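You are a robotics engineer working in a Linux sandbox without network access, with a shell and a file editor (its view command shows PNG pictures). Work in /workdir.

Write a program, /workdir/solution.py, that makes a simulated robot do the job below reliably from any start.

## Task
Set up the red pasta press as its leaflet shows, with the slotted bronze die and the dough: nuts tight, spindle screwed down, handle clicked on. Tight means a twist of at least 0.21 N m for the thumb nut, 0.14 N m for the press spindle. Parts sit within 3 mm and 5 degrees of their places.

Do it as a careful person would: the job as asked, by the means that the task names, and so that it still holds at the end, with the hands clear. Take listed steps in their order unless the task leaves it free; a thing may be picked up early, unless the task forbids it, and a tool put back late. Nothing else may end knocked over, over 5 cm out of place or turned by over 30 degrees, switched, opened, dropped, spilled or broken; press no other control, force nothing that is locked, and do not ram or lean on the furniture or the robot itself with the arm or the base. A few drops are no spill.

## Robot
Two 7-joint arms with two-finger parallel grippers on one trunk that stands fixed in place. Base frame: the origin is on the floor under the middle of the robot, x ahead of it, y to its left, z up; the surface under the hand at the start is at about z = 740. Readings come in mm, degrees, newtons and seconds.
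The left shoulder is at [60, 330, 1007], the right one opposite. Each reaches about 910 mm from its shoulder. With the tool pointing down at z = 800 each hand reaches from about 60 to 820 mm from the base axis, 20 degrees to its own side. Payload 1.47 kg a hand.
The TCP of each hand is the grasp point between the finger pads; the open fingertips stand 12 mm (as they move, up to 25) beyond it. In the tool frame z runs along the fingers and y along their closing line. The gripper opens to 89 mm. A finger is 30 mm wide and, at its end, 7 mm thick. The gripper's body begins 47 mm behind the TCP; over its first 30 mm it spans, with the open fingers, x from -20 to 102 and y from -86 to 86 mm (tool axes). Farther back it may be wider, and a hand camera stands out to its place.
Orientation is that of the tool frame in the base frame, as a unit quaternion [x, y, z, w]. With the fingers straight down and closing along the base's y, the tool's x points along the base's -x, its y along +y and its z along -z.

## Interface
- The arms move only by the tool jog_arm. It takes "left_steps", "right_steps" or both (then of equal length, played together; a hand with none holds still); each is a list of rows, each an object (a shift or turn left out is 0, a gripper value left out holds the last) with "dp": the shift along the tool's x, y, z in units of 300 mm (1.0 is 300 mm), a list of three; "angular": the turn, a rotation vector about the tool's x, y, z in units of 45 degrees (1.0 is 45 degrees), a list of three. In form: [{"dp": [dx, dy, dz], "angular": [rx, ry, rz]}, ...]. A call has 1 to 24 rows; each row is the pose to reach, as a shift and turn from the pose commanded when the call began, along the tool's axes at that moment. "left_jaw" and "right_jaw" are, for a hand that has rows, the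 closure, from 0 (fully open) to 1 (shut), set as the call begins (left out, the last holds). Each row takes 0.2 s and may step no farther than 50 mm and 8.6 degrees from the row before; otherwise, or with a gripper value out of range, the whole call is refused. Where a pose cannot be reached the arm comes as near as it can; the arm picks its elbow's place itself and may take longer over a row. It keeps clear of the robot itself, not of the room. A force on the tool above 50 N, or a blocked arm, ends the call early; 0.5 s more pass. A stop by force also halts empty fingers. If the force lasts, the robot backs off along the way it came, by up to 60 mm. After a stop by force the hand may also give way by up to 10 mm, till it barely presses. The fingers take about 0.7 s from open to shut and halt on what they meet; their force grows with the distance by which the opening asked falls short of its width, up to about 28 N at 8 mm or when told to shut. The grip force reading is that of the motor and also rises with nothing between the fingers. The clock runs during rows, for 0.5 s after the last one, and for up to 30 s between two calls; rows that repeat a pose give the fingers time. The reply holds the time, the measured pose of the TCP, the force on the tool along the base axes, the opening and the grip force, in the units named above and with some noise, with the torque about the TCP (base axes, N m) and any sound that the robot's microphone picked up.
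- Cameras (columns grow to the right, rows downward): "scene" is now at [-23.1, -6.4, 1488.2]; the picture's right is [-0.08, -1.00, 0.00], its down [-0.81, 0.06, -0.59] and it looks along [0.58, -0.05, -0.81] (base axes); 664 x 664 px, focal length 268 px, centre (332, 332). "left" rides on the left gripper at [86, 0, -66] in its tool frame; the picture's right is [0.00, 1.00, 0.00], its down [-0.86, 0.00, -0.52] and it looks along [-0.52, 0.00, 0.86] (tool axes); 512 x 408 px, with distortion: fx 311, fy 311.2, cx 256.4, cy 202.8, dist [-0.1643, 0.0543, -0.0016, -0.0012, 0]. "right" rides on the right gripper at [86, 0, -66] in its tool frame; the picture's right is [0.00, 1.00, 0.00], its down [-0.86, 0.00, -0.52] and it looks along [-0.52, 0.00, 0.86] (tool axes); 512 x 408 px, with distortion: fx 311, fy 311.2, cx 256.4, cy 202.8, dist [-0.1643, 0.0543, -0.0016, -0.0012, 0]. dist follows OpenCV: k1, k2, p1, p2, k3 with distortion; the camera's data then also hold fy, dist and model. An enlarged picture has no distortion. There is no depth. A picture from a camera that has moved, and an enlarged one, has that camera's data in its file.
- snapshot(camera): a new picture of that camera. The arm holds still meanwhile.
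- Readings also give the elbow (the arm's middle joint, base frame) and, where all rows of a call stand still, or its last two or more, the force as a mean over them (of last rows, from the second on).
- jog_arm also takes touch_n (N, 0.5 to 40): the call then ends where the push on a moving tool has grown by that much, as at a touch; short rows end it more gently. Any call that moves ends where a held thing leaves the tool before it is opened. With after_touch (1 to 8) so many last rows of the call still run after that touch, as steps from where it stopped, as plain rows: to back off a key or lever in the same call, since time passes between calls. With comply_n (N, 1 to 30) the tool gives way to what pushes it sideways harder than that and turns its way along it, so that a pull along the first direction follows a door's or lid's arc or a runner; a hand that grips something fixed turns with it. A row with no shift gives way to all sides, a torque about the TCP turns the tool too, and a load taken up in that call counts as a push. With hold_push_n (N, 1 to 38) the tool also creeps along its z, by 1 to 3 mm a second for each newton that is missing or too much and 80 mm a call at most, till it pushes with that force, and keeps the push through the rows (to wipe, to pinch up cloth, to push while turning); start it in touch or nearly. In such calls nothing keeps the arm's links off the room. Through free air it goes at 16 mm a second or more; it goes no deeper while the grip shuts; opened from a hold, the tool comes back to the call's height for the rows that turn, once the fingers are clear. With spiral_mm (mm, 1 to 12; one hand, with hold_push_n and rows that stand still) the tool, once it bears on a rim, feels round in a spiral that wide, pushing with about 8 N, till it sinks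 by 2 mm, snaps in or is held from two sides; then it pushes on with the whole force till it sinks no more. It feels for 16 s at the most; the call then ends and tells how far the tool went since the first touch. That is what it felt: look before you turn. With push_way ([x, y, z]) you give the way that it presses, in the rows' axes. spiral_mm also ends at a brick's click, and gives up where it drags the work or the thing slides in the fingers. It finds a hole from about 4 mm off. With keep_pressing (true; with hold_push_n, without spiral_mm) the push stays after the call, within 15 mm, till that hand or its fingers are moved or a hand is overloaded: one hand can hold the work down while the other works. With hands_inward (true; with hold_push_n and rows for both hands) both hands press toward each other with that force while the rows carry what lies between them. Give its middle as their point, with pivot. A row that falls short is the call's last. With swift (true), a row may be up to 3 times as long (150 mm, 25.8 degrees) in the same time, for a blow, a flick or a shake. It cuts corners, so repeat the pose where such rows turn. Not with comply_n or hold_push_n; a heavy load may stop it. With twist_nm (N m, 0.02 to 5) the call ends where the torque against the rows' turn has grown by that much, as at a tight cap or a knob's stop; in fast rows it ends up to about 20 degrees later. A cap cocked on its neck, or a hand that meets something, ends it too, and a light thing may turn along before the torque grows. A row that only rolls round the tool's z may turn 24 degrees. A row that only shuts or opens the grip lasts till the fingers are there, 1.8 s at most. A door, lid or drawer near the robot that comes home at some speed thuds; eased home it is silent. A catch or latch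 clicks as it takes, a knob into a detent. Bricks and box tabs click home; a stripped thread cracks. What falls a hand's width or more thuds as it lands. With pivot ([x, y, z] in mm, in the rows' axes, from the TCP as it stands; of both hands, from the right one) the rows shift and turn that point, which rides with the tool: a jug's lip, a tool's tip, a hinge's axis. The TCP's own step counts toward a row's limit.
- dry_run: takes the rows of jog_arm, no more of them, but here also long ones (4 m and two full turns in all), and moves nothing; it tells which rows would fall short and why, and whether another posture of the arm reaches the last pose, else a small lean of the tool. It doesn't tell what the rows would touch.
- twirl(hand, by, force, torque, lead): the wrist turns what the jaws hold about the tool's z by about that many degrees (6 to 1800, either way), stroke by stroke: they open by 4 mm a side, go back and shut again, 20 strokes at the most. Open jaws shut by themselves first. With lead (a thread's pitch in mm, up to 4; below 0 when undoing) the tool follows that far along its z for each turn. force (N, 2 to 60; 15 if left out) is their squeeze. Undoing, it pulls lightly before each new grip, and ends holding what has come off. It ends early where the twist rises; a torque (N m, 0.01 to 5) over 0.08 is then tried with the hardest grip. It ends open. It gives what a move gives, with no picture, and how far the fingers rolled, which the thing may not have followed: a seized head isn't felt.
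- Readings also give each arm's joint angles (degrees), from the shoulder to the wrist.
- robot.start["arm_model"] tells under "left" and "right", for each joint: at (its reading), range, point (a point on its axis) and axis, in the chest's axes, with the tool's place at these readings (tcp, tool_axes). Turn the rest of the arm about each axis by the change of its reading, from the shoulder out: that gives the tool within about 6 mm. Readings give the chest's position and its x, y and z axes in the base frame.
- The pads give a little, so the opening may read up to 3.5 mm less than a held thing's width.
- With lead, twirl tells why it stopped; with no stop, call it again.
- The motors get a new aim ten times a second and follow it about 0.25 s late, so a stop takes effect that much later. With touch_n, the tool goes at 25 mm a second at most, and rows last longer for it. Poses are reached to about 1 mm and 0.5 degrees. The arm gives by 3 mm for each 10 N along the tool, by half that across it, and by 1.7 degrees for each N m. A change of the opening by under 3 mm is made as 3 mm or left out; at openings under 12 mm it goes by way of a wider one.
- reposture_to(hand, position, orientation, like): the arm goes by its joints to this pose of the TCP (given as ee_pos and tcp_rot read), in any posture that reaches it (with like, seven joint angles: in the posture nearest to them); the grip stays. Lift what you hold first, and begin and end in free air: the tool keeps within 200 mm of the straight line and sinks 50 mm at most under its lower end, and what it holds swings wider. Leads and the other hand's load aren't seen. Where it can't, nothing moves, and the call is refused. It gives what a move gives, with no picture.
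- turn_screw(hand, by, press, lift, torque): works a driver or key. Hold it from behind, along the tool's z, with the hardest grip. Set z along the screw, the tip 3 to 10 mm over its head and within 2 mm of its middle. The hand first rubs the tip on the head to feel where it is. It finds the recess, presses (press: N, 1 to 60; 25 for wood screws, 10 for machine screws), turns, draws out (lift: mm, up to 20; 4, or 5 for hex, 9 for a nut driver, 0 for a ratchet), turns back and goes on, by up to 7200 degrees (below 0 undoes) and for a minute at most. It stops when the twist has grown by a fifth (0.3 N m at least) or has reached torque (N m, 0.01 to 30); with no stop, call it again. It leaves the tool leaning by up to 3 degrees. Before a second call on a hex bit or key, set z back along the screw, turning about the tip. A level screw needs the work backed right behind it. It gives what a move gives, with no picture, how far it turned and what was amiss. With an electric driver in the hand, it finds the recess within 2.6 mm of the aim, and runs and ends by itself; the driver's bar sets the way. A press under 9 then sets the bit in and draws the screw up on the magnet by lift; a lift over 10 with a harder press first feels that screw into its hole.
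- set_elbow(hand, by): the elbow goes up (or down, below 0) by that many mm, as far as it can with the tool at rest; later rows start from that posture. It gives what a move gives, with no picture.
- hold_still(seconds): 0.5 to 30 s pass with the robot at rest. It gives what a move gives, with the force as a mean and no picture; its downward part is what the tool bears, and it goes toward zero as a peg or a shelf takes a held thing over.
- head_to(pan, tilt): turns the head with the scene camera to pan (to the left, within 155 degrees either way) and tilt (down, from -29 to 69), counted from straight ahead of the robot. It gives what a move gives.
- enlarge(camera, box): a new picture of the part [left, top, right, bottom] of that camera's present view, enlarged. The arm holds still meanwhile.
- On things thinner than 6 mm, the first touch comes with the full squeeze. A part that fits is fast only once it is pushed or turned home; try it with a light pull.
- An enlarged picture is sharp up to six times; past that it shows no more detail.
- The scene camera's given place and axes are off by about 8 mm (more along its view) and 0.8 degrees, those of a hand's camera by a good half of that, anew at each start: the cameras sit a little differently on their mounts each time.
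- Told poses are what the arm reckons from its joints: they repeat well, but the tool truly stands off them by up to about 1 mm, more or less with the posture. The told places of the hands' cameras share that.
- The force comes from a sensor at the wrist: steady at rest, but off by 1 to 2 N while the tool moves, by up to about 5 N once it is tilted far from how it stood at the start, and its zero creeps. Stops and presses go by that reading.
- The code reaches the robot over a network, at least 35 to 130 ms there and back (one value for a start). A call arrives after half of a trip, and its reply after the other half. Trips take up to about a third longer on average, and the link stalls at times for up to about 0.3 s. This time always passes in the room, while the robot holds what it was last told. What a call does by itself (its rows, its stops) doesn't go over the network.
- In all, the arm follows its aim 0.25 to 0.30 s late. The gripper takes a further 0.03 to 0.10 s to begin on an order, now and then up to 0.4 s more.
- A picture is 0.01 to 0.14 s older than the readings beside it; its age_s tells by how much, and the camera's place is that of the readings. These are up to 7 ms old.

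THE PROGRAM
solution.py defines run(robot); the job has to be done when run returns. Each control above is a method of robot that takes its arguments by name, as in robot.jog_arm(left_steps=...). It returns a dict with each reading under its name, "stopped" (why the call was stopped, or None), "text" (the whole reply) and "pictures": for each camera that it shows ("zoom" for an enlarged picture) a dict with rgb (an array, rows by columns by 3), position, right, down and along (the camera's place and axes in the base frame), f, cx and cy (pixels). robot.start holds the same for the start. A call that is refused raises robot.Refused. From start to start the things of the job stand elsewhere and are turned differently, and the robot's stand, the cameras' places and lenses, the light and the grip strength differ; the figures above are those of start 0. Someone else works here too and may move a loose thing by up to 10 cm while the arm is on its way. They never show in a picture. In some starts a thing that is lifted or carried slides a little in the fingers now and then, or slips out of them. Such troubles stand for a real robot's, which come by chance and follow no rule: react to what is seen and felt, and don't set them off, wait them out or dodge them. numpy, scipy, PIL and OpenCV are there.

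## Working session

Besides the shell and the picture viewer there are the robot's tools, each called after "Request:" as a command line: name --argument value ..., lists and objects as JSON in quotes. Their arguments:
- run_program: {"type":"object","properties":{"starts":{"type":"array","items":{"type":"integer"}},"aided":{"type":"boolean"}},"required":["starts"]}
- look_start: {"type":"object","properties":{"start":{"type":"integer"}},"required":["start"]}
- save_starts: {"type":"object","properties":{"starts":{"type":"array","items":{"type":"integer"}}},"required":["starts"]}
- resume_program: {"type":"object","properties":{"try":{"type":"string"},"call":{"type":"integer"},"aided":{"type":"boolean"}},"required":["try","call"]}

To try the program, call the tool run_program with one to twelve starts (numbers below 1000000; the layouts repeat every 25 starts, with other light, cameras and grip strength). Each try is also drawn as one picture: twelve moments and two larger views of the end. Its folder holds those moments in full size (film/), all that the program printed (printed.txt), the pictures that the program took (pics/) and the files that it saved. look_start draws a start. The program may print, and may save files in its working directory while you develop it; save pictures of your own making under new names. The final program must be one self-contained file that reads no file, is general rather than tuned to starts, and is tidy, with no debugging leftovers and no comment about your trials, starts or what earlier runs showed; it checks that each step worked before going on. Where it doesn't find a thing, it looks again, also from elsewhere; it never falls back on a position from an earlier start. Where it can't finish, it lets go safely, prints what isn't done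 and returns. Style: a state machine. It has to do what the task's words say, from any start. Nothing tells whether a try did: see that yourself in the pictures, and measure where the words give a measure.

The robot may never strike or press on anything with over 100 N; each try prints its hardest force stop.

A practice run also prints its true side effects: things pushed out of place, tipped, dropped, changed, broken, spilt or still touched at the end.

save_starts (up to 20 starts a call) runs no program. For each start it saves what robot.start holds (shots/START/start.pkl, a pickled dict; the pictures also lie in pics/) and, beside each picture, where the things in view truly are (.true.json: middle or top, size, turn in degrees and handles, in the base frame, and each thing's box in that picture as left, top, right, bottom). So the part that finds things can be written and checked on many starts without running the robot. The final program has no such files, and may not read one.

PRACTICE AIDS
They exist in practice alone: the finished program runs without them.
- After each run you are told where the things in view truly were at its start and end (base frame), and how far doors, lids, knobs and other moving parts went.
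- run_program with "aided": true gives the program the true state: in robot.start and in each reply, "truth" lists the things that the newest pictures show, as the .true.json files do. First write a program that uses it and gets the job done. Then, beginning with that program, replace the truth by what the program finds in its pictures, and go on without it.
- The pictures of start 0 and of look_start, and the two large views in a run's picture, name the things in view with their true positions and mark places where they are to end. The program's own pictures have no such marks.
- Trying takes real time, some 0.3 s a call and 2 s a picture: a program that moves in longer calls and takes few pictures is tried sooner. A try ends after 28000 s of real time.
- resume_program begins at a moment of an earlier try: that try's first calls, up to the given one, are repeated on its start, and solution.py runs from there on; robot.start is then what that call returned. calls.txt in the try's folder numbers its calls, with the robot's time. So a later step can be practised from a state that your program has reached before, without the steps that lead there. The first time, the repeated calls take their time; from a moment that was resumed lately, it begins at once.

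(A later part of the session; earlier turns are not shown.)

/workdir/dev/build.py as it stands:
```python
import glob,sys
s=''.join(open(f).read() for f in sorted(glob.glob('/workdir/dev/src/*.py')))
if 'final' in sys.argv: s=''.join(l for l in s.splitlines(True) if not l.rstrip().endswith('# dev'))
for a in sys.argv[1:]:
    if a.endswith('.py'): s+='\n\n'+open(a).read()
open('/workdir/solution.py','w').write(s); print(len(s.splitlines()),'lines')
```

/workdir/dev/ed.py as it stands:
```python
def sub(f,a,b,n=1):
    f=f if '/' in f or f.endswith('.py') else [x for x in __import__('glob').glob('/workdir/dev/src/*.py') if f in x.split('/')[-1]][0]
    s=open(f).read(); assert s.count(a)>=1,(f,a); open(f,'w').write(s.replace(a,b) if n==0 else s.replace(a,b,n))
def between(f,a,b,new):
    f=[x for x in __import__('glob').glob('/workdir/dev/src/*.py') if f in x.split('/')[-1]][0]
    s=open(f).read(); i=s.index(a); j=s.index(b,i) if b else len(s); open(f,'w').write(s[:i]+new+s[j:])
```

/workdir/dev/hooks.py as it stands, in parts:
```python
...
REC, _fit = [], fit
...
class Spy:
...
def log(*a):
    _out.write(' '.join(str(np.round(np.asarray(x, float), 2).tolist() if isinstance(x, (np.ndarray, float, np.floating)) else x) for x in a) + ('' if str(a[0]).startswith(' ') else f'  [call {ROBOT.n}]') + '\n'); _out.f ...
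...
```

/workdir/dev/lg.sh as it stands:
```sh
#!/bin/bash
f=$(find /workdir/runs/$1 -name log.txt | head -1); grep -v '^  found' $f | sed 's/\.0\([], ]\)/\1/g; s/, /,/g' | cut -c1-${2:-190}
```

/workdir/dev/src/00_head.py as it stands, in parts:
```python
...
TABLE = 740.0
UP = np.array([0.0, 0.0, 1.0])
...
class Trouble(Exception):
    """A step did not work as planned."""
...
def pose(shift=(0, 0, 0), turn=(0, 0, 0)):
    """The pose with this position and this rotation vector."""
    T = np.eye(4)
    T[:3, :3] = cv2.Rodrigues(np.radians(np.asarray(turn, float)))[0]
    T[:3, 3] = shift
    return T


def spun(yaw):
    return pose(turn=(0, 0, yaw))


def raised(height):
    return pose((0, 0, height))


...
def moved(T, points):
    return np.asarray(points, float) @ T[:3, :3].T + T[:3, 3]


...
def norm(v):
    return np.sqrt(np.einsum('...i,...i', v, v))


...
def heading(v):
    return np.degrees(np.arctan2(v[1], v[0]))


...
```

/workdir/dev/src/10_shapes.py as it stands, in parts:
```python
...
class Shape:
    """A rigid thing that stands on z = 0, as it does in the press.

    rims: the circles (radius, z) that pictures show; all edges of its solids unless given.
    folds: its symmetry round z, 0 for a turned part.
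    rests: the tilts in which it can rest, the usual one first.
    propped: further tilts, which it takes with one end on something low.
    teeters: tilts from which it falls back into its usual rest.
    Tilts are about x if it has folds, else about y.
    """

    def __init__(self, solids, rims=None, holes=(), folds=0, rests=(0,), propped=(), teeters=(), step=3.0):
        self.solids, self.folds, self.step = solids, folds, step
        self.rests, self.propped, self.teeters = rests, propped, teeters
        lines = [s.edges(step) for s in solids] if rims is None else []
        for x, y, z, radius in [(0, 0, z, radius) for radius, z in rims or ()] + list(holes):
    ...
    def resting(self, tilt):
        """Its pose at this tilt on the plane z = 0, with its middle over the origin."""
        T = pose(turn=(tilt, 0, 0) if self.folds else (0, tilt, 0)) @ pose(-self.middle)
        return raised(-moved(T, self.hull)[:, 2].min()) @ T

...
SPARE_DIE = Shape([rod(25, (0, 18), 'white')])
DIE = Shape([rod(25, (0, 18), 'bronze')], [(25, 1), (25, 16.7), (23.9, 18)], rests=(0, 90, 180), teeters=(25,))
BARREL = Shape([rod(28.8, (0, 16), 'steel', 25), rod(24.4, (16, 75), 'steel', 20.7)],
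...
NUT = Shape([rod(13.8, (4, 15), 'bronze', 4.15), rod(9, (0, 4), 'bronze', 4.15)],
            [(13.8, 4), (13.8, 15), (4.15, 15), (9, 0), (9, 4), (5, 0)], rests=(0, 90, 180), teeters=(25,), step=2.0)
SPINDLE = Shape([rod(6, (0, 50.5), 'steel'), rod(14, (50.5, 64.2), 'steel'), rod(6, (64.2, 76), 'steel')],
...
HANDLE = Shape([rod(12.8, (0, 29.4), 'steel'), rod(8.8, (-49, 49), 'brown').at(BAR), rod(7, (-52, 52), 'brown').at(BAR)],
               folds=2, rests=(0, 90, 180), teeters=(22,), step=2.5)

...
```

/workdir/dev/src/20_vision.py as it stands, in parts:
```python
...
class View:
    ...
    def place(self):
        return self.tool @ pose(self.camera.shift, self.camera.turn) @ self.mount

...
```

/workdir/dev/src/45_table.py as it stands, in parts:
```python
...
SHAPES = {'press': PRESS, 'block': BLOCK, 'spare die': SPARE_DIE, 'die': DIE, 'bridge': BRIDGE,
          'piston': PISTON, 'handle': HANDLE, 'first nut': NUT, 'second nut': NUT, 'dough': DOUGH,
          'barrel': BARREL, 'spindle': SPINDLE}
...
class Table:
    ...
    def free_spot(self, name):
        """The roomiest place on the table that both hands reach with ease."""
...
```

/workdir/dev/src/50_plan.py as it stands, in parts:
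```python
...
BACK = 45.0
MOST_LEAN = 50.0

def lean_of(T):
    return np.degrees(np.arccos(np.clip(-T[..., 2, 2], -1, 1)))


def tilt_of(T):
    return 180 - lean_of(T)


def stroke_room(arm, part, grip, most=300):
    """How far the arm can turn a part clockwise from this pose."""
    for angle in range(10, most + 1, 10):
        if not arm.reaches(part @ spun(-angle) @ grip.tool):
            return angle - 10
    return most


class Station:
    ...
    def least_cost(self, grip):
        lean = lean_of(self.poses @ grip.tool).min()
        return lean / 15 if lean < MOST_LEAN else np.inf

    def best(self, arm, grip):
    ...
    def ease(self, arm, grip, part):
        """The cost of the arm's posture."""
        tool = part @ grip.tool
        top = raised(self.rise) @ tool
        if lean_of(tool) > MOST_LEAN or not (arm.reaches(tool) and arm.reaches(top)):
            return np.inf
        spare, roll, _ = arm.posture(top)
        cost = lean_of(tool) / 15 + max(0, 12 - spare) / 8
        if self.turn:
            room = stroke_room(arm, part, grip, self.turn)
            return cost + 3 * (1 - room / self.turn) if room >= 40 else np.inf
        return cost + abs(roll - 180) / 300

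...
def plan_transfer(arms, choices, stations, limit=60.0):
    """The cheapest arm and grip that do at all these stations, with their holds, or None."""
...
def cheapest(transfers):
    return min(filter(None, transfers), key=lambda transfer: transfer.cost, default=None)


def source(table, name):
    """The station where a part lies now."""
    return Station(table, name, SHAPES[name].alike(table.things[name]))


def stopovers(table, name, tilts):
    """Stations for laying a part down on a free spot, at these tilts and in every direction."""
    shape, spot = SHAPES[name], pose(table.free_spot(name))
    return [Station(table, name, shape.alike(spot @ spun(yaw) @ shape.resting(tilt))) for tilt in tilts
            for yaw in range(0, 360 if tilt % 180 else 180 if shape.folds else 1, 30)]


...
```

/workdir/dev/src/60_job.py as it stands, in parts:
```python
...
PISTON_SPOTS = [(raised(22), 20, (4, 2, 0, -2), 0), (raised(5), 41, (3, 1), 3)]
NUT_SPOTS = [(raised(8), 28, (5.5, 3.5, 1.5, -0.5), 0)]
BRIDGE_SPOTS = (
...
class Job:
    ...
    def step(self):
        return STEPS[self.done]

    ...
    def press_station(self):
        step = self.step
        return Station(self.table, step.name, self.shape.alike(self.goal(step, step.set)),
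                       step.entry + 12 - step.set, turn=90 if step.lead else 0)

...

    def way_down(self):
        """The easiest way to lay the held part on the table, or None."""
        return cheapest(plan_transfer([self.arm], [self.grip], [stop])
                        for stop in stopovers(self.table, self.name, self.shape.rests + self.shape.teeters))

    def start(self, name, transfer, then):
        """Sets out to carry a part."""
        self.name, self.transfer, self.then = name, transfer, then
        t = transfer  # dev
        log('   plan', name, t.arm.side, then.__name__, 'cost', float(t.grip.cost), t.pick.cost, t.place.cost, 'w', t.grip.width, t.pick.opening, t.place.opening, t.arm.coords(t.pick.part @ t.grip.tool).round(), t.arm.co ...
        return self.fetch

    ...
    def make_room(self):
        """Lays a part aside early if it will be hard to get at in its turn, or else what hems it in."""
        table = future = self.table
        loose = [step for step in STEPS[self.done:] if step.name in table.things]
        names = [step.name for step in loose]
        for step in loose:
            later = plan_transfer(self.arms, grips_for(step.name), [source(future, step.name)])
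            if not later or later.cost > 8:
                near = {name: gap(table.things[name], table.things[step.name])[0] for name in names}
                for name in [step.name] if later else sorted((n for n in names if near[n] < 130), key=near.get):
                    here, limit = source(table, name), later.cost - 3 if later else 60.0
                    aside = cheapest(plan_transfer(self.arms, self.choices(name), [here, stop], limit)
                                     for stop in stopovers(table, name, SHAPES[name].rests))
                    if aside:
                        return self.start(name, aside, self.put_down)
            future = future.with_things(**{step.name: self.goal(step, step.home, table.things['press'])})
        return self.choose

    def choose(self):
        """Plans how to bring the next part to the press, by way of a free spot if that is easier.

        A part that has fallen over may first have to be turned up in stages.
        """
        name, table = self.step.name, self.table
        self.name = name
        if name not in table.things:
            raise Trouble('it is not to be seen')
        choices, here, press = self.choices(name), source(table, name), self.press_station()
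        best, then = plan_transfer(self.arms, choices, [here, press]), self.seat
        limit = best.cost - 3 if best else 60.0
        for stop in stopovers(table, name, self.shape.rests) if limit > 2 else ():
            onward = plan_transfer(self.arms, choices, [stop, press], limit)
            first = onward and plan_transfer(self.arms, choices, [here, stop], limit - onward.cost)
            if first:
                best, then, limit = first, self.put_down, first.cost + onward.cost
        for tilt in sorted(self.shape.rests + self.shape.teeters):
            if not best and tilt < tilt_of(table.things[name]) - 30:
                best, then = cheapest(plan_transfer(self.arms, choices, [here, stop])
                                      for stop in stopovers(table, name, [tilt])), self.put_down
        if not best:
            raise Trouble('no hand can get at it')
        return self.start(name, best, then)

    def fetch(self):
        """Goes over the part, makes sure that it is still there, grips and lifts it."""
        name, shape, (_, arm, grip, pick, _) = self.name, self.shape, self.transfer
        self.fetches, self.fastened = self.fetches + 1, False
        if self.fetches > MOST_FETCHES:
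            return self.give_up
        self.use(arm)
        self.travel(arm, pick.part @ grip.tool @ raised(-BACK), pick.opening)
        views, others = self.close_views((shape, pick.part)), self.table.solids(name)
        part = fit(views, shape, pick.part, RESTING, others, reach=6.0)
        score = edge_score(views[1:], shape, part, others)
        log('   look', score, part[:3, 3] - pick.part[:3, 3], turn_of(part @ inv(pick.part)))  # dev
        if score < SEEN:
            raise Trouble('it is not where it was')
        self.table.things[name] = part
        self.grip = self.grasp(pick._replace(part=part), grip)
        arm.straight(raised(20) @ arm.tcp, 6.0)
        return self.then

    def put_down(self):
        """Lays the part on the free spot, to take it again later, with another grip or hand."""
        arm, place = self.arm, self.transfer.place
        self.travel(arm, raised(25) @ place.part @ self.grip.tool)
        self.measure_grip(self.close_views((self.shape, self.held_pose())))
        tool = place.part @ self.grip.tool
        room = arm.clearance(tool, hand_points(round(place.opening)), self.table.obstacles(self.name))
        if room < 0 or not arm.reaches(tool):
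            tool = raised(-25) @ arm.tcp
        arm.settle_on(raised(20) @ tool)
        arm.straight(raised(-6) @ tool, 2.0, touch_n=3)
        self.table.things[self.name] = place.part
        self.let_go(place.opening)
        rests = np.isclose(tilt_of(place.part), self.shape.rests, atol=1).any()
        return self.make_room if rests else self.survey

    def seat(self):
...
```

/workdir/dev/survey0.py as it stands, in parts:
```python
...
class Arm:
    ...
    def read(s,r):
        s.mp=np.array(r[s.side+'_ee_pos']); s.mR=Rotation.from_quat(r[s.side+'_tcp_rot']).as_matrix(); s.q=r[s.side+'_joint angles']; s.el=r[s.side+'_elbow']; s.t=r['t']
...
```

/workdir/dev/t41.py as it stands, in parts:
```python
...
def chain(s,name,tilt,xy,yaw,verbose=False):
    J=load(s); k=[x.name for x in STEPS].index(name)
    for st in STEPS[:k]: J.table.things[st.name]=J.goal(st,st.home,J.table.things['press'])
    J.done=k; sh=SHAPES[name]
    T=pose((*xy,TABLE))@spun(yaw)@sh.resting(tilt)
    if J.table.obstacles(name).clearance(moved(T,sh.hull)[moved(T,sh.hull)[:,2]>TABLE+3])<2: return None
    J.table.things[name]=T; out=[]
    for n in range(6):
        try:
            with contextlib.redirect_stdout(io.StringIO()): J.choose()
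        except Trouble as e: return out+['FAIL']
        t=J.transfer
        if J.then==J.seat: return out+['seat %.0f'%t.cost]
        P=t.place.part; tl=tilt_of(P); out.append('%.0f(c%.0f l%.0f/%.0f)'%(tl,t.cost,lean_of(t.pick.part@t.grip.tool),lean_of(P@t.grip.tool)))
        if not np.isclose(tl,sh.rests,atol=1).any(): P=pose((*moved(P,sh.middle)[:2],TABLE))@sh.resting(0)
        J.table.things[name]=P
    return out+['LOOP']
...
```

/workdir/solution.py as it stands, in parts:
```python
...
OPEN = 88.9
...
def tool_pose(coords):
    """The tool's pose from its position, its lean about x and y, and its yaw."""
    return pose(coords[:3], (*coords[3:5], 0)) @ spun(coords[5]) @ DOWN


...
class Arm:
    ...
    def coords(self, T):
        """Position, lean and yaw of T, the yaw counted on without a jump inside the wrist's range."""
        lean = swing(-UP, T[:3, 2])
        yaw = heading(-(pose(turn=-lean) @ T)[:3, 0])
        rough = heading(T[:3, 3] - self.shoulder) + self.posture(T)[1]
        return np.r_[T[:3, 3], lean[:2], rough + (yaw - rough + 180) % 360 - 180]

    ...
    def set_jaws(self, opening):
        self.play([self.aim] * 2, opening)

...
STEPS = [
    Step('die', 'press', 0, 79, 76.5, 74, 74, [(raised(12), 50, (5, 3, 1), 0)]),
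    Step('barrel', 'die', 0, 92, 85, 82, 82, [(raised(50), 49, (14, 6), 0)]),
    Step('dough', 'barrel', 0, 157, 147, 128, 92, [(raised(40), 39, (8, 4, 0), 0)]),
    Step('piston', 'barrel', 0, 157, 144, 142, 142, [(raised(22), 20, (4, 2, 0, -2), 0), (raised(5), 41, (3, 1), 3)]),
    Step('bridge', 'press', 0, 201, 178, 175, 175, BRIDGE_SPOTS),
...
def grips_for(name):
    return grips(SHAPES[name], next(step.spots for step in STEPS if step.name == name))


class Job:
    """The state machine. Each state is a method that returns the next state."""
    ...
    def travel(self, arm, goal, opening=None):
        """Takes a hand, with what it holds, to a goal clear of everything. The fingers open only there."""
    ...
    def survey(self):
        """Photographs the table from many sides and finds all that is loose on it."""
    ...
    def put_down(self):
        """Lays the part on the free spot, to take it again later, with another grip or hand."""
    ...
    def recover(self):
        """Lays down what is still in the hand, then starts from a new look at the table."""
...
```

```bash
cd /workdir/dev; export OMP_NUM_THREADS=1; cat > /tmp/e.py <<'E'
from ed import *
sub('plan','''def stopovers(table, name, tilts):
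    """Stations for laying a part down on a free spot, at these tilts and in every direction."""
    shape, spot = SHAPES[name], pose(table.free_spot(name))
''','''def stopovers(table, name, tilts, drop=0.0):
    """Stations for laying a part down on a free spot, or drop above it, at these tilts and in every direction."""
    shape, spot = SHAPES[name], pose(table.free_spot(name) + drop * UP)
''')
sub('plan',"MOST_LEAN = 50.0","MOST_LEAN = 60.0")
sub('plan',"""        return lean / 15 if lean < MOST_LEAN else np.inf
""","""        return lean_cost(lean) if lean < MOST_LEAN else np.inf
""")
sub('plan',"cost = lean_of(tool) / 15 + max","cost = lean_cost(lean_of(tool)) + max")
sub('plan','''def stroke_room(''','''def lean_cost(lean):
    return lean / 15 + max(0, lean - 50) / 2


def stroke_room(''')
sub('job',"""        for tilt in sorted(self.shape.rests + self.shape.teeters):
            if not best and tilt < tilt_of(table.things[name]) - 30:
                best, then = cheapest(plan_transfer(self.arms, choices, [here, stop])
                                      for stop in stopovers(table, name, [tilt])), self.put_down
""","""        for tilt, drop in itertools.product(sorted(self.shape.rests + self.shape.teeters), (0, 6)):
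            if not best and tilt < tilt_of(table.things[name]) - 30:
                best, then = cheapest(plan_transfer(self.arms, choices, [here, stop])
                                      for stop in stopovers(table, name, [tilt], drop)), self.put_down
""")
sub('job',"""        rests = np.isclose(tilt_of(place.part), self.shape.rests, atol=1).any()
        return self.make_room if rests else self.survey
""","""        lies = moved(place.part, self.shape.hull)[:, 2].min() < TABLE + 1
        return self.make_room if lies and np.isclose(tilt_of(place.part), self.shape.rests, atol=1).any() else self.survey
""")
sub('shapes',"rests=(0, 90, 180), teeters=(25,))","rests=(0, 90, 180), teeters=(25, 100))")
sub('shapes',"rests=(0, 90, 180), teeters=(25,), step=2.0)","rests=(0, 90, 180), teeters=(25, 98), step=2.0)")
sub('shapes',"teeters=(22,), step=2.5)","teeters=(22, 105), step=2.5)")
sub('shapes',"teeters: tilts from which it falls back into its usual rest.","teeters: tilts from which it falls into the next lower rest.")
sub('t41.py',"P=pose((*moved(P,sh.middle)[:2],TABLE))@sh.resting(0)","P=pose((*moved(P,sh.middle)[:2],TABLE))@spun(heading(P[:,0] if sh.folds else P[:,2]))@sh.resting(max(r for r in sh.rests if r<tl+1))")
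sub('t41.py',"if not np.isclose(tl,sh.rests,atol=1).any():","if not np.isclose(tl,sh.rests,atol=1).any() or moved(P,sh.hull)[:,2].min()>TABLE+1:")
sub('t41.py',"out.append('%.0f(c","out.append('^'*int(moved(P,sh.hull)[:,2].min()>TABLE+1)+'%.0f(c")
E
PYTHONPATH=. python3 /tmp/e.py
(python3 t41.py die spindle > /tmp/a.txt &  python3 t41.py first_nut handle  > /tmp/b.txt; wait); cat /tmp/a.txt /tmp/b.txt
```

```text
die 90 6 [507. -22.] ['0(c15 l40/55)', 'seat 2'] 13s
die 90 3 [ 574. -188.] ['0(c18 l36/55)', 'seat 2'] 13s
die 90 3 [477. -90.] ['0(c13 l36/55)', 'seat 2'] 11s
die 180 0 [556. 212.] ['90(c14 l40/50)', '90(c1 l5/5)', '0(c10 l55/35)', 'seat 2'] 23s
die 180 11 [437.  69.] ['FAIL'] 10s
die 180 2 [493. 153.] ['90(c19 l55/35)', '0(c10 l55/35)', 'seat 2'] 19s
spindle 81 7 [563. 116.] ['seat 8'] 1s
spindle 81 7 [611. 131.] ['seat 9'] 1s
spindle 81 11 [ 497. -197.] ['81(c1 l4/4)', 'seat 7'] 4s
first nut 90 6 [507. -22.] ['90(c1 l5/5)', 'seat 7'] 2s
first nut 90 3 [ 574. -188.] ['90(c5 l11/5)', 'seat 7'] 5s
first nut 90 5 [571. -62.] ['90(c4 l22/10)', 'seat 7'] 5s
first nut 180 3 [477. -90.] ['FAIL'] 6s
first nut 180 0 [556. 212.] ['FAIL'] 7s
first nut 180 10 [431.  22.] ['FAIL'] 6s
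handle 90 11 [437.  69.] ['22(c9 l20/48)', 'seat 1'] 2s
handle 90 2 [493. 153.] ['22(c9 l20/48)', 'seat 1'] 2s
handle 90 7 [563. 116.] ['22(c9 l20/48)', 'seat 1'] 2s
handle 180 7 [611. 131.] ['90(c16 l40/50)', '22(c9 l20/48)', 'seat 1'] 5s
handle 180 11 [ 497. -197.] ['90(c14 l40/50)', '22(c9 l20/48)', 'seat 1'] 5s
handle 180 11 [555. 176.] ['90(c15 l40/50)', '22(c9 l20/48)', 'seat 1'] 4s
```

```bash
cd /workdir/dev; export OMP_NUM_THREADS=1; cat > /tmp/e.py <<'E'
from ed import *
between('job','    def choose(self):','    def fetch(self):','''    def choose(self):
        """Plans how to bring the next part to the press, by way of a free spot if that is easier.

        A part that has fallen over may first have to be turned up in stages, or be brought into the open.
        """
        self.name = name = self.step.name
        table, shape = self.table, self.shape
        if name not in table.things:
            raise Trouble('it is not to be seen')
        choices, here, press = self.choices(name), source(table, name), self.press_station()
        best, then = plan_transfer(self.arms, choices, [here, press]), self.seat
        limit = best.cost - 3 if best else 60.0
        for tilt, drop in itertools.product(sorted(shape.rests + shape.teeters), (0, 6)):
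            still_to_do = 5 + tilt / 10 + drop
            for stop in stopovers(table, name, [tilt], drop) if tilt < tilt_of(table.things[name]) - 30 else ():
                first = plan_transfer(self.arms, choices, [here, stop], limit - still_to_do)
                if first:
                    best, then, limit = first, self.put_down, first.cost + still_to_do
        for stop in stopovers(table, name, shape.rests) if limit > 2 else ():
            onward = plan_transfer(self.arms, choices, [stop, press], limit)
            first = onward and plan_transfer(self.arms, choices, [here, stop], limit - onward.cost)
            if first:
                best, then, limit = first, self.put_down, first.cost + onward.cost
        if not best and norm(table.free_spot(name)[:2] - table.things[name][:2, 3]) > 40:
            best, then = self.way_aside(name), self.put_down
        if not best:
            raise Trouble('no hand can get at it')
        return self.start(name, best, then)

''')
sub('job',"""                    here, limit = source(table, name), later.cost - 3 if later else 60.0
                    aside = cheapest(plan_transfer(self.arms, self.choices(name), [here, stop], limit)
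                                     for stop in stopovers(table, name, SHAPES[name].rests))
                    if aside:
""","""                    aside = self.way_aside(name, later.cost - 3 if later else 60.0)
                    if aside:
""")
sub('job','''    def way_down(self):''','''    def way_aside(self, name, limit=60.0):
        """The easiest way to bring a part to a free spot, or None."""
        here = source(self.table, name)
        return cheapest(plan_transfer(self.arms, self.choices(name), [here, stop], limit)
                        for stop in stopovers(self.table, name, SHAPES[name].rests))

    def way_down(self):''')
sub('job',"NUT_SPOTS = [(raised(8), 28, (5.5, 3.5, 1.5, -0.5), 0)]","NUT_SPOTS = [(raised(8), 28, (5.5, 3.5, 1.5, -0.5), 0), (raised(6), 28, (2.5, 1), 4)]")
E
PYTHONPATH=. python3 /tmp/e.py
(python3 t41.py die spindle piston > /tmp/a.txt &  python3 t41.py first_nut handle barrel bridge dough > /tmp/b.txt; wait); cat /tmp/a.txt /tmp/b.txt
```

```text
die 90 6 [507. -22.] ['25(c5 l20/45)', 'seat 2'] 9s
die 90 3 [ 574. -188.] ['25(c7 l36/30)', 'seat 2'] 13s
die 90 3 [477. -90.] ['25(c5 l20/45)', 'seat 2'] 9s
die 180 0 [556. 212.] ['100(c13 l40/40)', '25(c5 l20/45)', 'seat 2'] 17s
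die 180 11 [437.  69.] ['180(c1 l0/0)', '90(c14 l40/50)', '25(c5 l36/30)', 'seat 2'] 29s
die 180 2 [493. 153.] ['90(c14 l40/50)', '25(c5 l20/45)', 'seat 2'] 21s
spindle 81 7 [563. 116.] ['seat 8'] 1s
spindle 81 7 [611. 131.] ['seat 9'] 1s
spindle 81 11 [ 497. -197.] ['81(c1 l4/4)', 'seat 7'] 4s
piston 120 9 [599. 138.] ['120(c6 l5/5)', '40(c9 l35/45)', 'seat 0'] 5s
piston 120 11 [555. 176.] ['40(c9 l50/30)', 'seat 0'] 2s
piston 120 1 [ 585. -190.] ['120(c7 l18/5)', '40(c9 l36/46)', 'seat 0'] 5s
piston 180 5 [652. 172.] ['120(c9 l40/20)', '40(c9 l35/45)', 'seat 0'] 4s
piston 180 11 [438. 147.] ['120(c7 l40/20)', '40(c10 l40/45)', 'seat 0'] 3s
piston 180 10 [525. -67.] ['120(c8 l40/20)', '40(c9 l35/45)', 'seat 0'] 3s
first nut 90 6 [507. -22.] ['90(c1 l5/5)', 'seat 7'] 4s
first nut 90 3 [ 574. -188.] ['90(c5 l11/5)', 'seat 7'] 8s
first nut 90 5 [571. -62.] ['90(c4 l22/10)', 'seat 7'] 10s
first nut 180 3 [477. -90.] ['98(c17 l55/27)', '90(c1 l5/5)', 'seat 7'] 16s
first nut 180 0 [556. 212.] ['98(c19 l55/27)', '90(c1 l5/5)', 'seat 7'] 17s
first nut 180 10 [431.  22.] ['98(c17 l55/27)', '90(c1 l5/5)', 'seat 7'] 16s
handle 90 11 [437.  69.] ['22(c9 l20/48)', 'seat 1'] 3s
handle 90 2 [493. 153.] ['22(c9 l20/48)', 'seat 1'] 2s
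handle 90 7 [563. 116.] ['22(c9 l20/48)', 'seat 1'] 2s
handle 180 7 [611. 131.] ['105(c9 l40/35)', '22(c9 l20/48)', 'seat 1'] 5s
handle 180 11 [ 497. -197.] ['105(c10 l40/35)', '22(c9 l20/48)', 'seat 1'] 5s
handle 180 11 [555. 176.] ['105(c9 l40/35)', '22(c9 l20/48)', 'seat 1'] 5s
barrel 94.3 5 [652. 172.] ['0(c11 l39/55)', 'seat 0'] 3s
barrel 94.3 11 [438. 147.] ['94(c1 l11/6)', '0(c7 l49/45)', 'seat 0'] 3s
barrel 94.3 7 [584. 153.] ['0(c9 l39/55)', 'seat 0'] 2s
barrel 180 1 [477. -81.] ['94(c10 l40/46)', 'seat 12'] 5s
barrel 180 7 [ 557. -111.] ['94(c10 l40/46)', '0(c9 l50/45)', 'seat 0'] 7s
barrel 180 1 [562. 130.] ['94(c10 l55/31)', 'seat 12'] 6s
bridge 90 1 [485. 153.] ['50(c6 l0/40)', 'seat 0'] 2s
bridge 90 12 [507. -34.] ['50(c6 l0/40)', 'seat 0'] 2s
bridge 90 12 [697. 118.] ['50(c11 l25/46)', 'seat 0'] 2s
dough 90 9 [425.   7.] ['0(c10 l36/55)', 'seat 0'] 3s
dough 90 7 [661. 108.] ['0(c10 l36/55)', 'seat 0'] 3s
dough 90 1 [ 433. -127.] ['0(c7 l45/45)', 'seat 0'] 2s
```

```bash
cd /workdir/dev; export OMP_NUM_THREADS=1; cat > exp_drop.py <<'E'
ALL = list(STEPS)
class Spy2(Spy):
    truth = {}
    def __getattr__(self, name):
        f = Spy.__getattr__(self, name)
        def call(**k):
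            r = f(**k)
            for t in r.get('truth') or []: self.truth[t['name']] = t
            return r
        return call
def tell(name):
    for k, t in ROBOT.truth.items():
        if name.split()[-1] in k and 'four' not in k: log('  TRUE', {a: b for a, b in t.items() if a not in ('boxes', 'box', 'handles', 'size')})
def run(robot):
    global ROBOT
    ROBOT = Spy2(robot); J = Job(ROBOT)
    rng = np.random.default_rng(int(abs(robot.start['left_ee_pos'][0] * 1000)))
    forced = FORCED
    try:
        J.survey()
        for name in ORDER:
            STEPS[:] = sorted([s._replace(guide='press') for s in ALL], key=lambda s: s.name != name)
            J.done, J.name, J.troubles, J.fetches = 0, name, 0, 0
            log('=====', name)
            try:
                if name in forced:
                    for tilts in forced[name]:
                        here = source(J.table, name)
                        t = cheapest(plan_transfer(J.arms, grips_for(name), [here, stop]) for d in (0, 6) for stop in stopovers(J.table, name, tilts, d))
                        if not t: raise Trouble('cannot force')
                        J.start(name, t, J.put_down); J.fetch(); J.put_down(); J.survey(); tell(name)
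                else:
                    J.start(name, J.way_aside(name), J.put_down); J.fetch()
                    c = J.arm.coords(J.transfer.place.part @ J.grip.tool); c[0] += 30; c[2] += rng.uniform(100, 180)
                    c[3:5] = rng.uniform(-35, 35), rng.uniform(-40, 0)
                    J.travel(J.arm, tool_pose(c)); J.arm.set_jaws(OPEN); J.grip = None
                    log('  dropped from', c); J.survey(); tell(name)
            except J.faults as e:
                log('  !! setup', e); J.recover(); J.grip = None; J.survey()
            state = J.choose
            J.troubles = J.fetches = 0
            while J.troubles < 2 and state != J.give_up:
                log(ROBOT.t, state.__name__, J.name)
                try:
                    was = state; state = state()
                    if was == J.survey: tell(name)
                    if state == J.make_room: state = J.choose
                    if state == J.fetch and J.then == J.seat: log('  OK', name); break
                except J.faults as e:
                    log('  !!', e); J.troubles += 1; state = J.recover
    except Exception: log('  !! CRASH', traceback.format_exc())
    finally: pickle.dump(REC, open('rec.pkl', 'wb'))
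ORDER = ['die', 'first nut', 'piston', 'handle', 'bridge', 'spindle', 'barrel']
FORCED = {'die': [[82], [155]], 'first nut': [[82], [152]], 'handle': [[80], [155]]}
E
python3 build.py hooks.py exp_drop.py; python3 -c "import ast;ast.parse(open('/workdir/solution.py').read())"
```

```text
1829 lines
```

Request:
run_program --starts '[26,27,35,31]' --aided true

```text
start 26: the program ran to its end; ended at 2438 s after 903 calls; force stops 0; side effects: none; picture: runs/029_start26/film.png
truly, at the start (base frame, mm): slotted bronze die middle [620.0, 190.0, 749.0], turned -179.0 degrees; press barrel middle [421.0, 50.0, 777.0], turned -94.0 degrees; pasta dough middle [719.0, 143.0, 765.0], turned 8.0 degrees; press piston middle [407.0, -58.0, 754.0], turned 47.0 degrees; press bridge middle [516.0, 80.0, 747.0], turned 112.0 degrees; thumb nut middle [584.0, -82.0, 773.0], turned 79.0 degrees; thumb nut middle [573.0, -141.0, 773.0], turned 79.0 degrees; press spindle middle [701.0, 72.0, 756.0], turned 9.0 degrees; press handle middle [716.0, -138.0, 781.0], turned -101.0 degrees; four-hole die middle [495.0, 230.0, 749.0], turned -90.0 degrees; smoked duck chunk middle [499.0, 324.0, 762.0], turned 87.0 degrees; smoked duck chunk middle [573.0, 324.0, 762.0], turned 77.0 degrees; smoked duck chunk middle [536.0, 376.0, 762.0], turned -103.0 degrees; smoked duck chunk middle [610.0, 376.0, 762.0], turned 104.0 degrees; narrow walnut board middle [610.0, 350.0, 745.0], turned -90.0 degrees; halved shallot middle [647.0, 324.0, 760.0], turned 90.0 degrees
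truly, at the end (base frame, mm): slotted bronze die middle [349.0, 150.0, 749.0], turned -110.0 degrees; press barrel middle [398.0, 208.0, 767.0], turned -136.0 degrees; pasta dough middle [719.0, 143.0, 765.0], turned 8.0 degrees; press piston middle [450.0, -86.0, 754.0], turned 170.0 degrees; press bridge middle [517.0, 157.0, 747.0], turned 159.0 degrees; thumb nut middle [584.0, -82.0, 773.0], turned 79.0 degrees; press spindle middle [704.0, 73.0, 756.0], turned 17.0 degrees; press handle middle [356.0, -42.0, 755.0], turned 53.0 degrees; four-hole die middle [495.0, 230.0, 749.0], turned -90.0 degrees; smoked duck chunk middle [499.0, 324.0, 762.0], turned 87.0 degrees; smoked duck chunk middle [536.0, 376.0, 762.0], turned -103.0 degrees; smoked duck chunk middle [573.0, 324.0, 762.0], turned 77.0 degrees; narrow walnut board middle [610.0, 350.0, 745.0], turned -90.0 degrees; smoked duck chunk middle [610.0, 376.0, 762.0], turned 104.0 degrees; halved shallot middle [647.0, 324.0, 760.0], turned 90.0 degrees; halved shallot middle [684.0, 376.0, 760.0], turned 140.0 degrees

start 27: the program ran to its end; ended at 1279 s after 501 calls; force stops 0; side effects: pp piston was dropped, not set down; pp bridge was dropped, not set down; pp barrel was dropped, not set down; picture: runs/029_start27/film.png
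truly, at the start (base frame, mm): slotted bronze die middle [590.0, 261.0, 749.0], turned 119.0 degrees; press barrel middle [710.0, 255.0, 777.0], turned -84.0 degrees; pasta dough middle [458.0, -141.0, 765.0], turned 155.0 degrees; press piston middle [558.0, 67.0, 754.0], turned 86.0 degrees; press bridge middle [432.0, 214.0, 747.0], turned -89.0 degrees; thumb nut middle [551.0, -56.0, 773.0], turned 89.0 degrees; thumb nut middle [549.0, -116.0, 773.0], turned 89.0 degrees; press spindle middle [484.0, 54.0, 752.0], turned 88.0 degrees; press handle middle [690.0, -89.0, 781.0], turned -91.0 degrees
truly, at the end (base frame, mm): slotted bronze die middle [371.0, -43.0, 749.0], turned 92.0 degrees; press barrel middle [439.0, 28.0, 767.0], turned 139.0 degrees; pasta dough middle [458.0, -141.0, 765.0], turned 155.0 degrees; press piston middle [378.0, -117.0, 754.0], turned 91.0 degrees; press bridge middle [465.0, 121.0, 747.0], turned -152.0 degrees; thumb nut middle [348.0, 78.0, 754.0], turned 180.0 degrees; thumb nut middle [549.0, -118.0, 773.0], turned 89.0 degrees; press spindle middle [510.0, 45.0, 752.0], turned 162.0 degrees; press handle middle [462.0, -42.0, 755.0], turned 180.0 degrees; press parts block middle [620.0, -90.0, 758.0], turned -90.0 degrees; four-hole die middle [495.0, 280.0, 749.0], turned -90.0 degrees; napkin middle [682.0, -303.0, 757.0], its own corners [[725.0, -277.0, 741.0], [776.0, -340.0, 741.0], [659.0, -368.0, 741.0], [615.0, -215.0, 741.0]], 27% lying open; smoked duck chunk middle [499.0, 374.0, 762.0], turned 87.0 degrees; smoked duck chunk middle [573.0, 374.0, 762.0], turned 77.0 degrees; pasta press leaflet middle [871.0, 104.0, 873.0], turned -90.0 degrees; halved shallot middle [647.0, 374.0, 760.0], turned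 90.0 degrees

start 35: the program ran to its end; ended at 215 s after 90 calls; force stops 0; side effects: none; picture: runs/029_start35/film.png
truly, at the start (base frame, mm): slotted bronze die middle [572.0, 182.0, 749.0], turned 131.0 degrees; press barrel middle [681.0, 173.0, 777.0], turned 74.0 degrees; pasta dough middle [416.0, 158.0, 765.0], turned -87.0 degrees; press piston middle [355.0, -76.0, 754.0], turned 79.0 degrees; press bridge middle [454.0, 3.0, 747.0], turned -55.0 degrees; thumb nut middle [535.0, -114.0, 773.0], turned 93.0 degrees; thumb nut middle [538.0, -174.0, 773.0], turned 93.0 degrees; press spindle middle [547.0, 27.0, 752.0], turned -173.0 degrees; press handle middle [677.0, -137.0, 781.0], turned -87.0 degrees; four-hole die middle [495.0, 230.0, 749.0], turned -90.0 degrees; smoked duck chunk middle [499.0, 324.0, 762.0], turned 87.0 degrees; smoked duck chunk middle [573.0, 324.0, 762.0], turned 77.0 degrees; smoked duck chunk middle [536.0, 376.0, 762.0], turned -103.0 degrees; smoked duck chunk middle [610.0, 376.0, 762.0], turned 104.0 degrees; halved shallot middle [647.0, 324.0, 760.0], turned 90.0 degrees; narrow walnut board middle [610.0, 350.0, 745.0], turned -90.0 degrees
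truly, at the end (base frame, mm): slotted bronze die middle [420.0, -134.0, 765.0], turned 151.0 degrees; press barrel middle [681.0, 173.0, 777.0], turned 74.0 degrees; pasta dough middle [416.0, 158.0, 765.0], turned -87.0 degrees; press piston middle [355.0, -76.0, 754.0], turned 79.0 degrees; press bridge middle [454.0, 3.0, 747.0], turned -55.0 degrees; thumb nut middle [535.0, -114.0, 773.0], turned 93.0 degrees; thumb nut middle [538.0, -174.0, 773.0], turned 93.0 degrees; press spindle middle [547.0, 27.0, 752.0], turned -173.0 degrees; press handle middle [677.0, -137.0, 781.0], turned -87.0 degrees; press parts block middle [607.0, -140.0, 758.0], turned -87.0 degrees; napkin middle [682.0, -353.0, 757.0], its own corners [[725.0, -327.0, 741.0], [776.0, -390.0, 741.0], [659.0, -418.0, 741.0], [615.0, -265.0, 741.0]], 27% lying open; pasta press leaflet middle [843.0, -12.0, 873.0], turned -91.0 degrees

start 31: the program ran to its end; ended at 1398 s after 522 calls; force stops 0; side effects: pp piston was dropped, not set down; pp barrel was dropped, not set down; pp spindle was dropped, not set down; picture: runs/029_start31/film.png
truly, at the start (base frame, mm): slotted bronze die middle [721.0, 47.0, 749.0], turned -149.0 degrees; press barrel middle [681.0, 206.0, 777.0], turned -68.0 degrees; pasta dough middle [363.0, 113.0, 765.0], turned 140.0 degrees; press piston middle [512.0, 95.0, 754.0], turned 58.0 degrees; press bridge middle [363.0, -83.0, 747.0], turned 115.0 degrees; thumb nut middle [501.0, -160.0, 773.0], turned 116.0 degrees; thumb nut middle [527.0, -214.0, 773.0], turned 116.0 degrees; press spindle middle [383.0, 34.0, 752.0], turned -45.0 degrees; press handle middle [640.0, -126.0, 781.0], turned -64.0 degrees; press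 parts block middle [577.0, -156.0, 758.0], turned -64.0 degrees; four-hole die middle [495.0, 230.0, 749.0], turned -90.0 degrees
truly, at the end (base frame, mm): slotted bronze die middle [721.0, 47.0, 749.0], turned -149.0 degrees; press barrel middle [471.0, -588.0, 767.0], turned -60.0 degrees; pasta dough middle [363.0, 113.0, 765.0], turned 140.0 degrees; press piston middle [499.0, 94.0, 754.0], turned 167.0 degrees; press bridge middle [432.0, -66.0, 747.0], turned 110.0 degrees; thumb nut middle [501.0, -160.0, 773.0], turned 116.0 degrees; thumb nut middle [494.0, -33.0, 754.0], turned -30.0 degrees; press spindle middle [560.0, -284.0, 752.0], turned -162.0 degrees; press handle middle [640.0, -126.0, 781.0], turned -64.0 degrees; press parts block middle [577.0, -156.0, 758.0], turned -64.0 degrees; napkin middle [681.0, -353.0, 757.0], its own corners [[725.0, -328.0, 741.0], [775.0, -390.0, 741.0], [659.0, -418.0, 741.0], [615.0, -265.0, 741.0]], 27% lying open; pasta press leaflet middle [869.0, 60.0, 873.0], turned -90.0 degrees
```

```bash
cd /workdir/dev; ./lg.sh 029_start26 200 | grep -v "cameras\|fingers\|carry\|in press" | head -170
```

```text
   untwist left [48.4,-59.9,-40.6,114.6,-37.5,113.1,8.5]
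===== die  [call 36]
   plan die right put_down cost 1 2.58 3.28 w 50 66 66 [607,190,770,0,-35,180] [341,166,781,-41,-23,300]
   look 0.43 [-0.73,0.3,0] [-0,-0,-0]
   grasp 0.62 w 48.4 27.9 [0,0.1,0.1]
   in hand 0.37 0.37 [-0.51,-0.24,-0] [0,-0.09,0] w 48.4 [0,0,-2.1]
   untwist right [27.5,-47.3,-37.1,117,-27,102.6,-5.9]
  TRUE {'name': 'slotted bronze die','centre': [352,156,765],'yaw': 46,'tilt': 93,'foot_top_z': [734,795]}
   plan die right put_down cost 0 3.48 1.01 w 50 66 66 [347,165,776,-43,-25,300] [347,145,779,13,-7,240]
   look 0.39 [1,-1.11,-0] [-0,-0,-0.25]
   grasp 0.42 w 49.6 28 [-0.4,0.3,0.3]
   in hand 0.39 0.39 [-0.64,0.18,0] [-0,0.28,-0] w 49.6 [0.2,0.3,-2.7]
   untwist left [43.3,-57.1,-40.1,115.7,-35.2,110,5.4]
  TRUE {'name': 'slotted bronze die','centre': [350,151,749],'yaw': -110,'tilt': 0,'foot_top_z': [740,758]}
365 choose die  [call 145]
   plan die right seat cost 0 0.01 1.68 w 50 66 66 [350,150,770,0,0,241] [640,40,844,-0,0,240]
  OK die
===== first nut  [call 145]
   plan first nut left put_down cost 4.5 2.37 3.28 w 28 44 44 [567,-136,797,-22,-27,140] [372,-150,771,-0,47,180]
   untwist right [26,-46.6,-36.4,117.2,-26.3,101.8,-6.8]
   look 0.48 [-0.47,0.15,-0] [0,-0,-0]
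   grasp 0.24 w 28 27.7 [-0.2,0.5,0.4]
   in hand 0.36 0.36 [0.51,0.51,0] [-0.03,-0.3,-0.02] w 28 [0.7,-0.1,-0.7]
  TRUE {'name': 'thumb nut','centre': [353,-139,754],'yaw': 87,'tilt': 90,'foot_top_z': [736,772]}
  TRUE {'name': 'narrow walnut board','centre': [610,350,745],'yaw': -90,'tilt': 0,'foot_top_z': [740,750]}
  !! setup cannot force
593.7 choose first nut  [call 229]
   plan first nut left seat cost 0 0.03 0 w 28 44 44 [584,-82,793,0,0,151] [640,95,964,0,0,90]
  OK first nut
===== piston  [call 229]
   plan piston right put_down cost 0 0.01 0.01 w 20 36 36 [406,-58,783,-0,0,221] [454,-78,783,-0,0,210]
   untwist right [48.5,-61,-40.1,115.4,-38.1,113,9]
   look 0.4 [-0.43,-0.88,0] [0,0,0]
   grasp 0.49 w 19.6 27.9 [0,0.2,0]
  dropped from [483.89,-78.25,928.66,0.07,-5.38,209.89]
  TRUE {'name': 'press piston','centre': [490,-72,760],'yaw': -14,'tilt': 91,'foot_top_z': [731,789]}
713 choose piston  [call 273]
   plan piston left put_down cost 3 2.76 3.16 w 41 57 57 [498,-53,777,-32,17,77] [444,-96,771,39,-23,60]
713 fetch piston  [call 273]
   look 0.12 [-1.33,-0.08,-0] [0,-0,-0.12]
   grasp 0.84 w 40.4 28.1 [0.5,0.2,-0.1]
764.3 put_down piston  [call 282]
   in hand 0.08 0.15 [4.7,-0.64,2.37] [0,22.2,0] w 40.4 [-0.9,1.5,0.1]
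787.3 survey piston  [call 293]
  TRUE {'name': 'press piston','centre': [451,-90,754],'yaw': -94,'tilt': 180,'foot_top_z': [740,768]}
851.4 choose piston  [call 325]
   plan piston right put_down cost 3 0.77 1.34 w 41 57 57 [447,-91,783,2,-10,193] [467,-71,779,-10,17,210]
851.4 fetch piston  [call 325]
   untwist right [46.5,-59.1,-40.6,115.4,-37,111.6,7.2]
   look 0.34 [0.23,0.07,-0] [-0,0,0.27]
   grasp 0.82 w 40.4 27.9 [0,0,-0.9]
902.7 put_down piston  [call 335]
   in hand 0.17 0.35 [-6.28,-0.48,4.41] [-0.01,-14.49,-0.01] w 40.4 [-0.1,-0.1,-1.2]
922.8 choose piston  [call 345]
   plan piston left put_down cost 3 2.72 3.16 w 41 57 57 [450,-80,777,18,-30,210] [444,-96,771,39,-23,60]
922.8 fetch piston  [call 345]
   look 0.19 [-3.64,-2.48,0] [0,-0,-0.09]
   grasp 0.49 w 40.4 28.2 [-0.7,1.4,1]
946.6 put_down piston  [call 355]
   in hand 0.08 0.39 [0.58,0.05,1.74] [-0.01,29.23,-0.06] w 40.4 [-0.8,1.4,0.4]
972.2 survey piston  [call 366]
  TRUE {'name': 'press piston','centre': [467,-71,756],'yaw': 134,'tilt': 123,'foot_top_z': [724,787]}
1045.1 choose piston  [call 401]
   plan piston left put_down cost 3 2.76 3.16 w 41 57 57 [471,-67,777,-31,20,72] [444,-96,771,39,-23,60]
1045.1 fetch piston  [call 401]
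   look 0.34 [0.81,1.41,-0] [-0,0,-0.5]
   grasp 0.78 w 40.4 27.4 [0.1,0,-0.2]
1096 put_down piston  [call 410]
   in hand 0.23 0.23 [1.94,1.21,0] [0,1.56,-0.01] w 40.4 [-1.1,1.4,0.1]
1119.1 survey piston  [call 421]
   untwist left [30.1,-48.4,-37.8,116.7,-28.2,103.5,-4.3]
  TRUE {'name': 'press piston','centre': [450,-86,754],'yaw': 170,'tilt': 0,'foot_top_z': [740,768]}
1182.8 choose piston  [call 454]
   plan piston left seat cost 0 0.01 0.01 w 20 36 36 [450,-86,783,-0,0,130] [640,40,925,0,0,150]
  OK piston
===== handle  [call 454]
   plan handle left put_down cost 4 4.31 2.51 w 18 25 34 [696,-167,801,-9,-44,259] [314,-37,779,30,-18,150]
   untwist right [23.1,-45.5,-35.5,117.8,-25,100.4,-8.3]
   look 0.28 [0.68,-1.72,0] [-0,0,-0.22]
   grasp 0.37 w 17.6 27.5 [-0.8,1.3,0.8]
   in hand 0.22 0.22 [-0.56,0.28,-0] [-0.06,-0.98,0.19] w 17.6 [-0.8,1,0.1]
   untwist left [43,-56.2,-40.5,115.2,-34.7,109.7,4.3]
  TRUE {'name': 'press handle','centre': [349,-40,753],'yaw': 145,'tilt': 91,'foot_top_z': [736,770]}
   plan handle left put_down cost 4.5 1.53 3.2 w 18 34 34 [326,-18,774,-18,13,144] [318,-56,777,43,0,180]
   look 0.18 [-1.1,-0.13,0] [-0,-0,-1.15]
   grasp 0.19 w 17.6 27.8 [0,-0.2,0.4]
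   in hand 0.14 0.24 [0.48,-0.49,-1.67] [0.17,6.12,-0.52] w 17.6 [-1,1.1,-0.2]
  TRUE {'name': 'press handle','centre': [350,-43,755],'yaw': 180,'tilt': 180,'foot_top_z': [740,770]}
1473 choose handle  [call 563]
   plan handle left put_down cost 4 3.18 2.35 w 26 42 42 [350,-57,784,40,-1,269] [362,-59,777,30,17,120]
1473 fetch handle  [call 563]
   untwist right [45.6,-57.8,-40.6,114.7,-36.2,111.3,6.1]
   look 0.3 [0.29,-1.17,-0] [0,0,0.36]
   grasp 0.62 w 26 28.6 [-1.1,1,0.4]
1525.7 put_down handle  [call 573]
   in hand 0.28 0.28 [-0.3,-0.52,0] [0.2,-0.24,0.01] w 26 [-0.6,0.5,-0.3]
1569.2 survey handle  [call 588]
  TRUE {'name': 'press handle','centre': [352,-43,753],'yaw': 29,'tilt': 91,'foot_top_z': [736,770]}
1640 choose handle  [call 622]
   plan handle left put_down cost 4 1.67 3.5 w 18 34 34 [318,-48,772,-17,-10,31] [346,-73,777,24,42,60]
1640 fetch handle  [call 622]
   untwist right [22.8,-44.6,-35.5,117.2,-24.7,100.7,-8.8]
   look 0.16 [-0.87,0.15,0] [-0,-0,-2.42]
   grasp 0.93 w 18 28.1 [-0.3,0.4,0.3]
1693.6 put_down handle  [call 632]
   in hand 0.21 0.21 [-0.18,-0.47,-0] [-0.06,-0.86,0.28] w 18 [0,0.2,-0.7]
1717.9 survey handle  [call 643]
  TRUE {'name': 'press handle','centre': [356,-42,755],'yaw': 53,'tilt': 0,'foot_top_z': [740,770]}
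1779.4 choose handle  [call 675]
   plan handle left seat cost 0 0.25 0.21 w 26 42 42 [356,-41,769,-0,0,54] [640,40,1006,0,0,90]
  OK handle
===== bridge  [call 675]
   plan bridge left put_down cost 0 0.49 0.02 w 28 44 44 [516,81,767,0,0,112] [508,122,767,0,0,150]
   look 0.35 [-0.3,0.44,-0] [-0,-0,-0.1]
   grasp 0.32 w 28 28.2 [-0.8,0.4,0.5]
  dropped from [538.01,122.33,892.51,23.12,-38.51,149.86]
  TRUE {'name': 'press bridge','centre': [513,153,747],'yaw': 166,'tilt': 0,'foot_top_z': [740,754]}
1892.5 choose bridge  [call 718]
   plan bridge left seat cost 0 0.02 0.21 w 28 44 44 [513,153,767,0,0,166] [640,40,942,0,0,90]
  OK bridge
===== spindle  [call 718]
   plan spindle left put_down cost 3 1.46 0.61 w 14 30 30 [713,60,786,-12,5,204] [507,-10,786,-8,5,150]
   untwist right [43,-55.8,-40.5,115,-34.6,110,4.4]
   look 0.14 [-7.59,-5.14,0] [0,0,2.66]
2011.9 choose spindle  [call 762]
   plan spindle left put_down cost 3 1.34 0.61 w 14 30 30 [712,60,786,-12,5,204] [507,-10,786,-8,5,150]
2011.9 fetch spindle  [call 762]
   look 0.14 [-6.94,-4.81,-0] [-0,-0,2.45]
2062.1 recover spindle  [call 771]
2063.5 survey spindle  [call 772]
  TRUE {'name': 'press spindle','centre': [704,73,756],'yaw': 18,'tilt': 94,'foot_top_z': [734,777]}
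2129.5 choose spindle  [call 805]
   plan spindle left put_down cost 3 0.93 0.62 w 14 30 30 [714,61,786,-11,4,204] [506,-9,786,-9,3,150]
2129.5 fetch spindle  [call 805]
   untwist right [48,-60.6,-40.1,115.3,-37.8,112.9,8.7]
   look 0.14 [-7.44,-4.84,-0] [-0,-0,1.91]
===== barrel  [call 815]
   plan barrel right put_down cost 0 0.01 0 w 49 65 65 [421,50,799,0,0,231] [488,34,799,-0,0,220]
   look 0.28 [-1.04,-0.06,0] [0,-0,-0]
   grasp 0.57 w 48.4 27.4 [-0.1,-1.1,0.6]
  dropped from [518.31,34.24,938.86,-23.49,-30.73,220.07]
  TRUE {'name': 'press barrel','centre': [398,208,767],'yaw': -136,'tilt': 94,'foot_top_z': [726,809]}
2284.7 choose barrel  [call 862]
   plan barrel right put_down cost 0 3.69 3.15 w 49 65 65 [382,219,772,-30,-39,142] [485,46,796,-44,-8,280]
2284.7 fetch barrel  [call 862]
   untwist right [47.7,-60.2,-40.2,115.1,-37.4,112.7,8.7]
   text: ['t: 2328.6','right hand out of reach,approached as far as the arm can: row 5 (row 5: the arm would meet the other arm; short by 42 mm and 2 degrees)',"right joints allow a turn about the too
  !! the arm fell short
2328.6 recover barrel  [call 866]
2329.9 survey barrel  [call 867]
   untwist right [-94.3,85.3,151,109.5,-52.8,142.5,37.2]
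  TRUE {'name': 'press barrel','centre': [398,208,767],'yaw': -136,'tilt': 94,'foot_top_z': [726,809]}
2403.9 choose barrel  [call 902]
   plan barrel right put_down cost 0 3.69 3.15 w 49 65 65 [383,219,772,-30,-39,143] [485,46,796,-44,-8,280]
2403.9 fetch barrel  [call 902]
   text: ['t: 2437.8','right hand out of reach,approached as far as the arm can: row 20 (row 20: the arm would meet the other arm; short by 19 mm and 1 degrees)',"right joints allow a turn about the t
  !! the arm fell short
```

```bash
cd /workdir/dev; ./lg.sh 029_start35 240 | tail -30
```

```text
   untwist left [47.5,-59.3,-40.3,114.8,-37.2,112.5,7.8]
  fingers 0.44
  fingers 0.23
  cameras [1.79,1.47,-5.75,0.03,0.33,-0.02] [13.32,7.74,-0.57,1.96,-3.08,1.06] [639.59,41.04,740] 90.15
===== die  [call 36]
   plan die right put_down cost 1 2.39 3.2 w 50 66 66 [561,175,770,23,-27,221] [437,-134,787,-41,23,240]
   look 0.09 [7.22,-4,-0] [-0,-0,-0]
   grasp 0.77 w 48.7 27.7 [0.4,-0.8,-0.4]
   carry 43 54.23
   in hand 0.06 0.1 [0.77,4.89,6.43] [-0.01,-1.45,-0] w 48.7 [0,0.1,-2.2]
   untwist right [21.2,-43.2,-35.3,117.1,-23.5,99.7,-10.3]
  in press 0 [-2.51,0.1,-4.99] [0.05,-0.02,1]
  TRUE {'name': 'slotted bronze die','centre': [420,-134,765],'yaw': 151,'tilt': 93,'foot_top_z': [730,799]}
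  !! CRASH Traceback (most recent call last):
  File "solution.py",line 1803,in run
    here = source(J.table,name)
  File "solution.py",line 1136,in source
    return Station(table,name,SHAPES[name].alike(table.things[name]))
                                                   ~~~~~~~~~~~~^^^^^^
KeyError: 'die'
```

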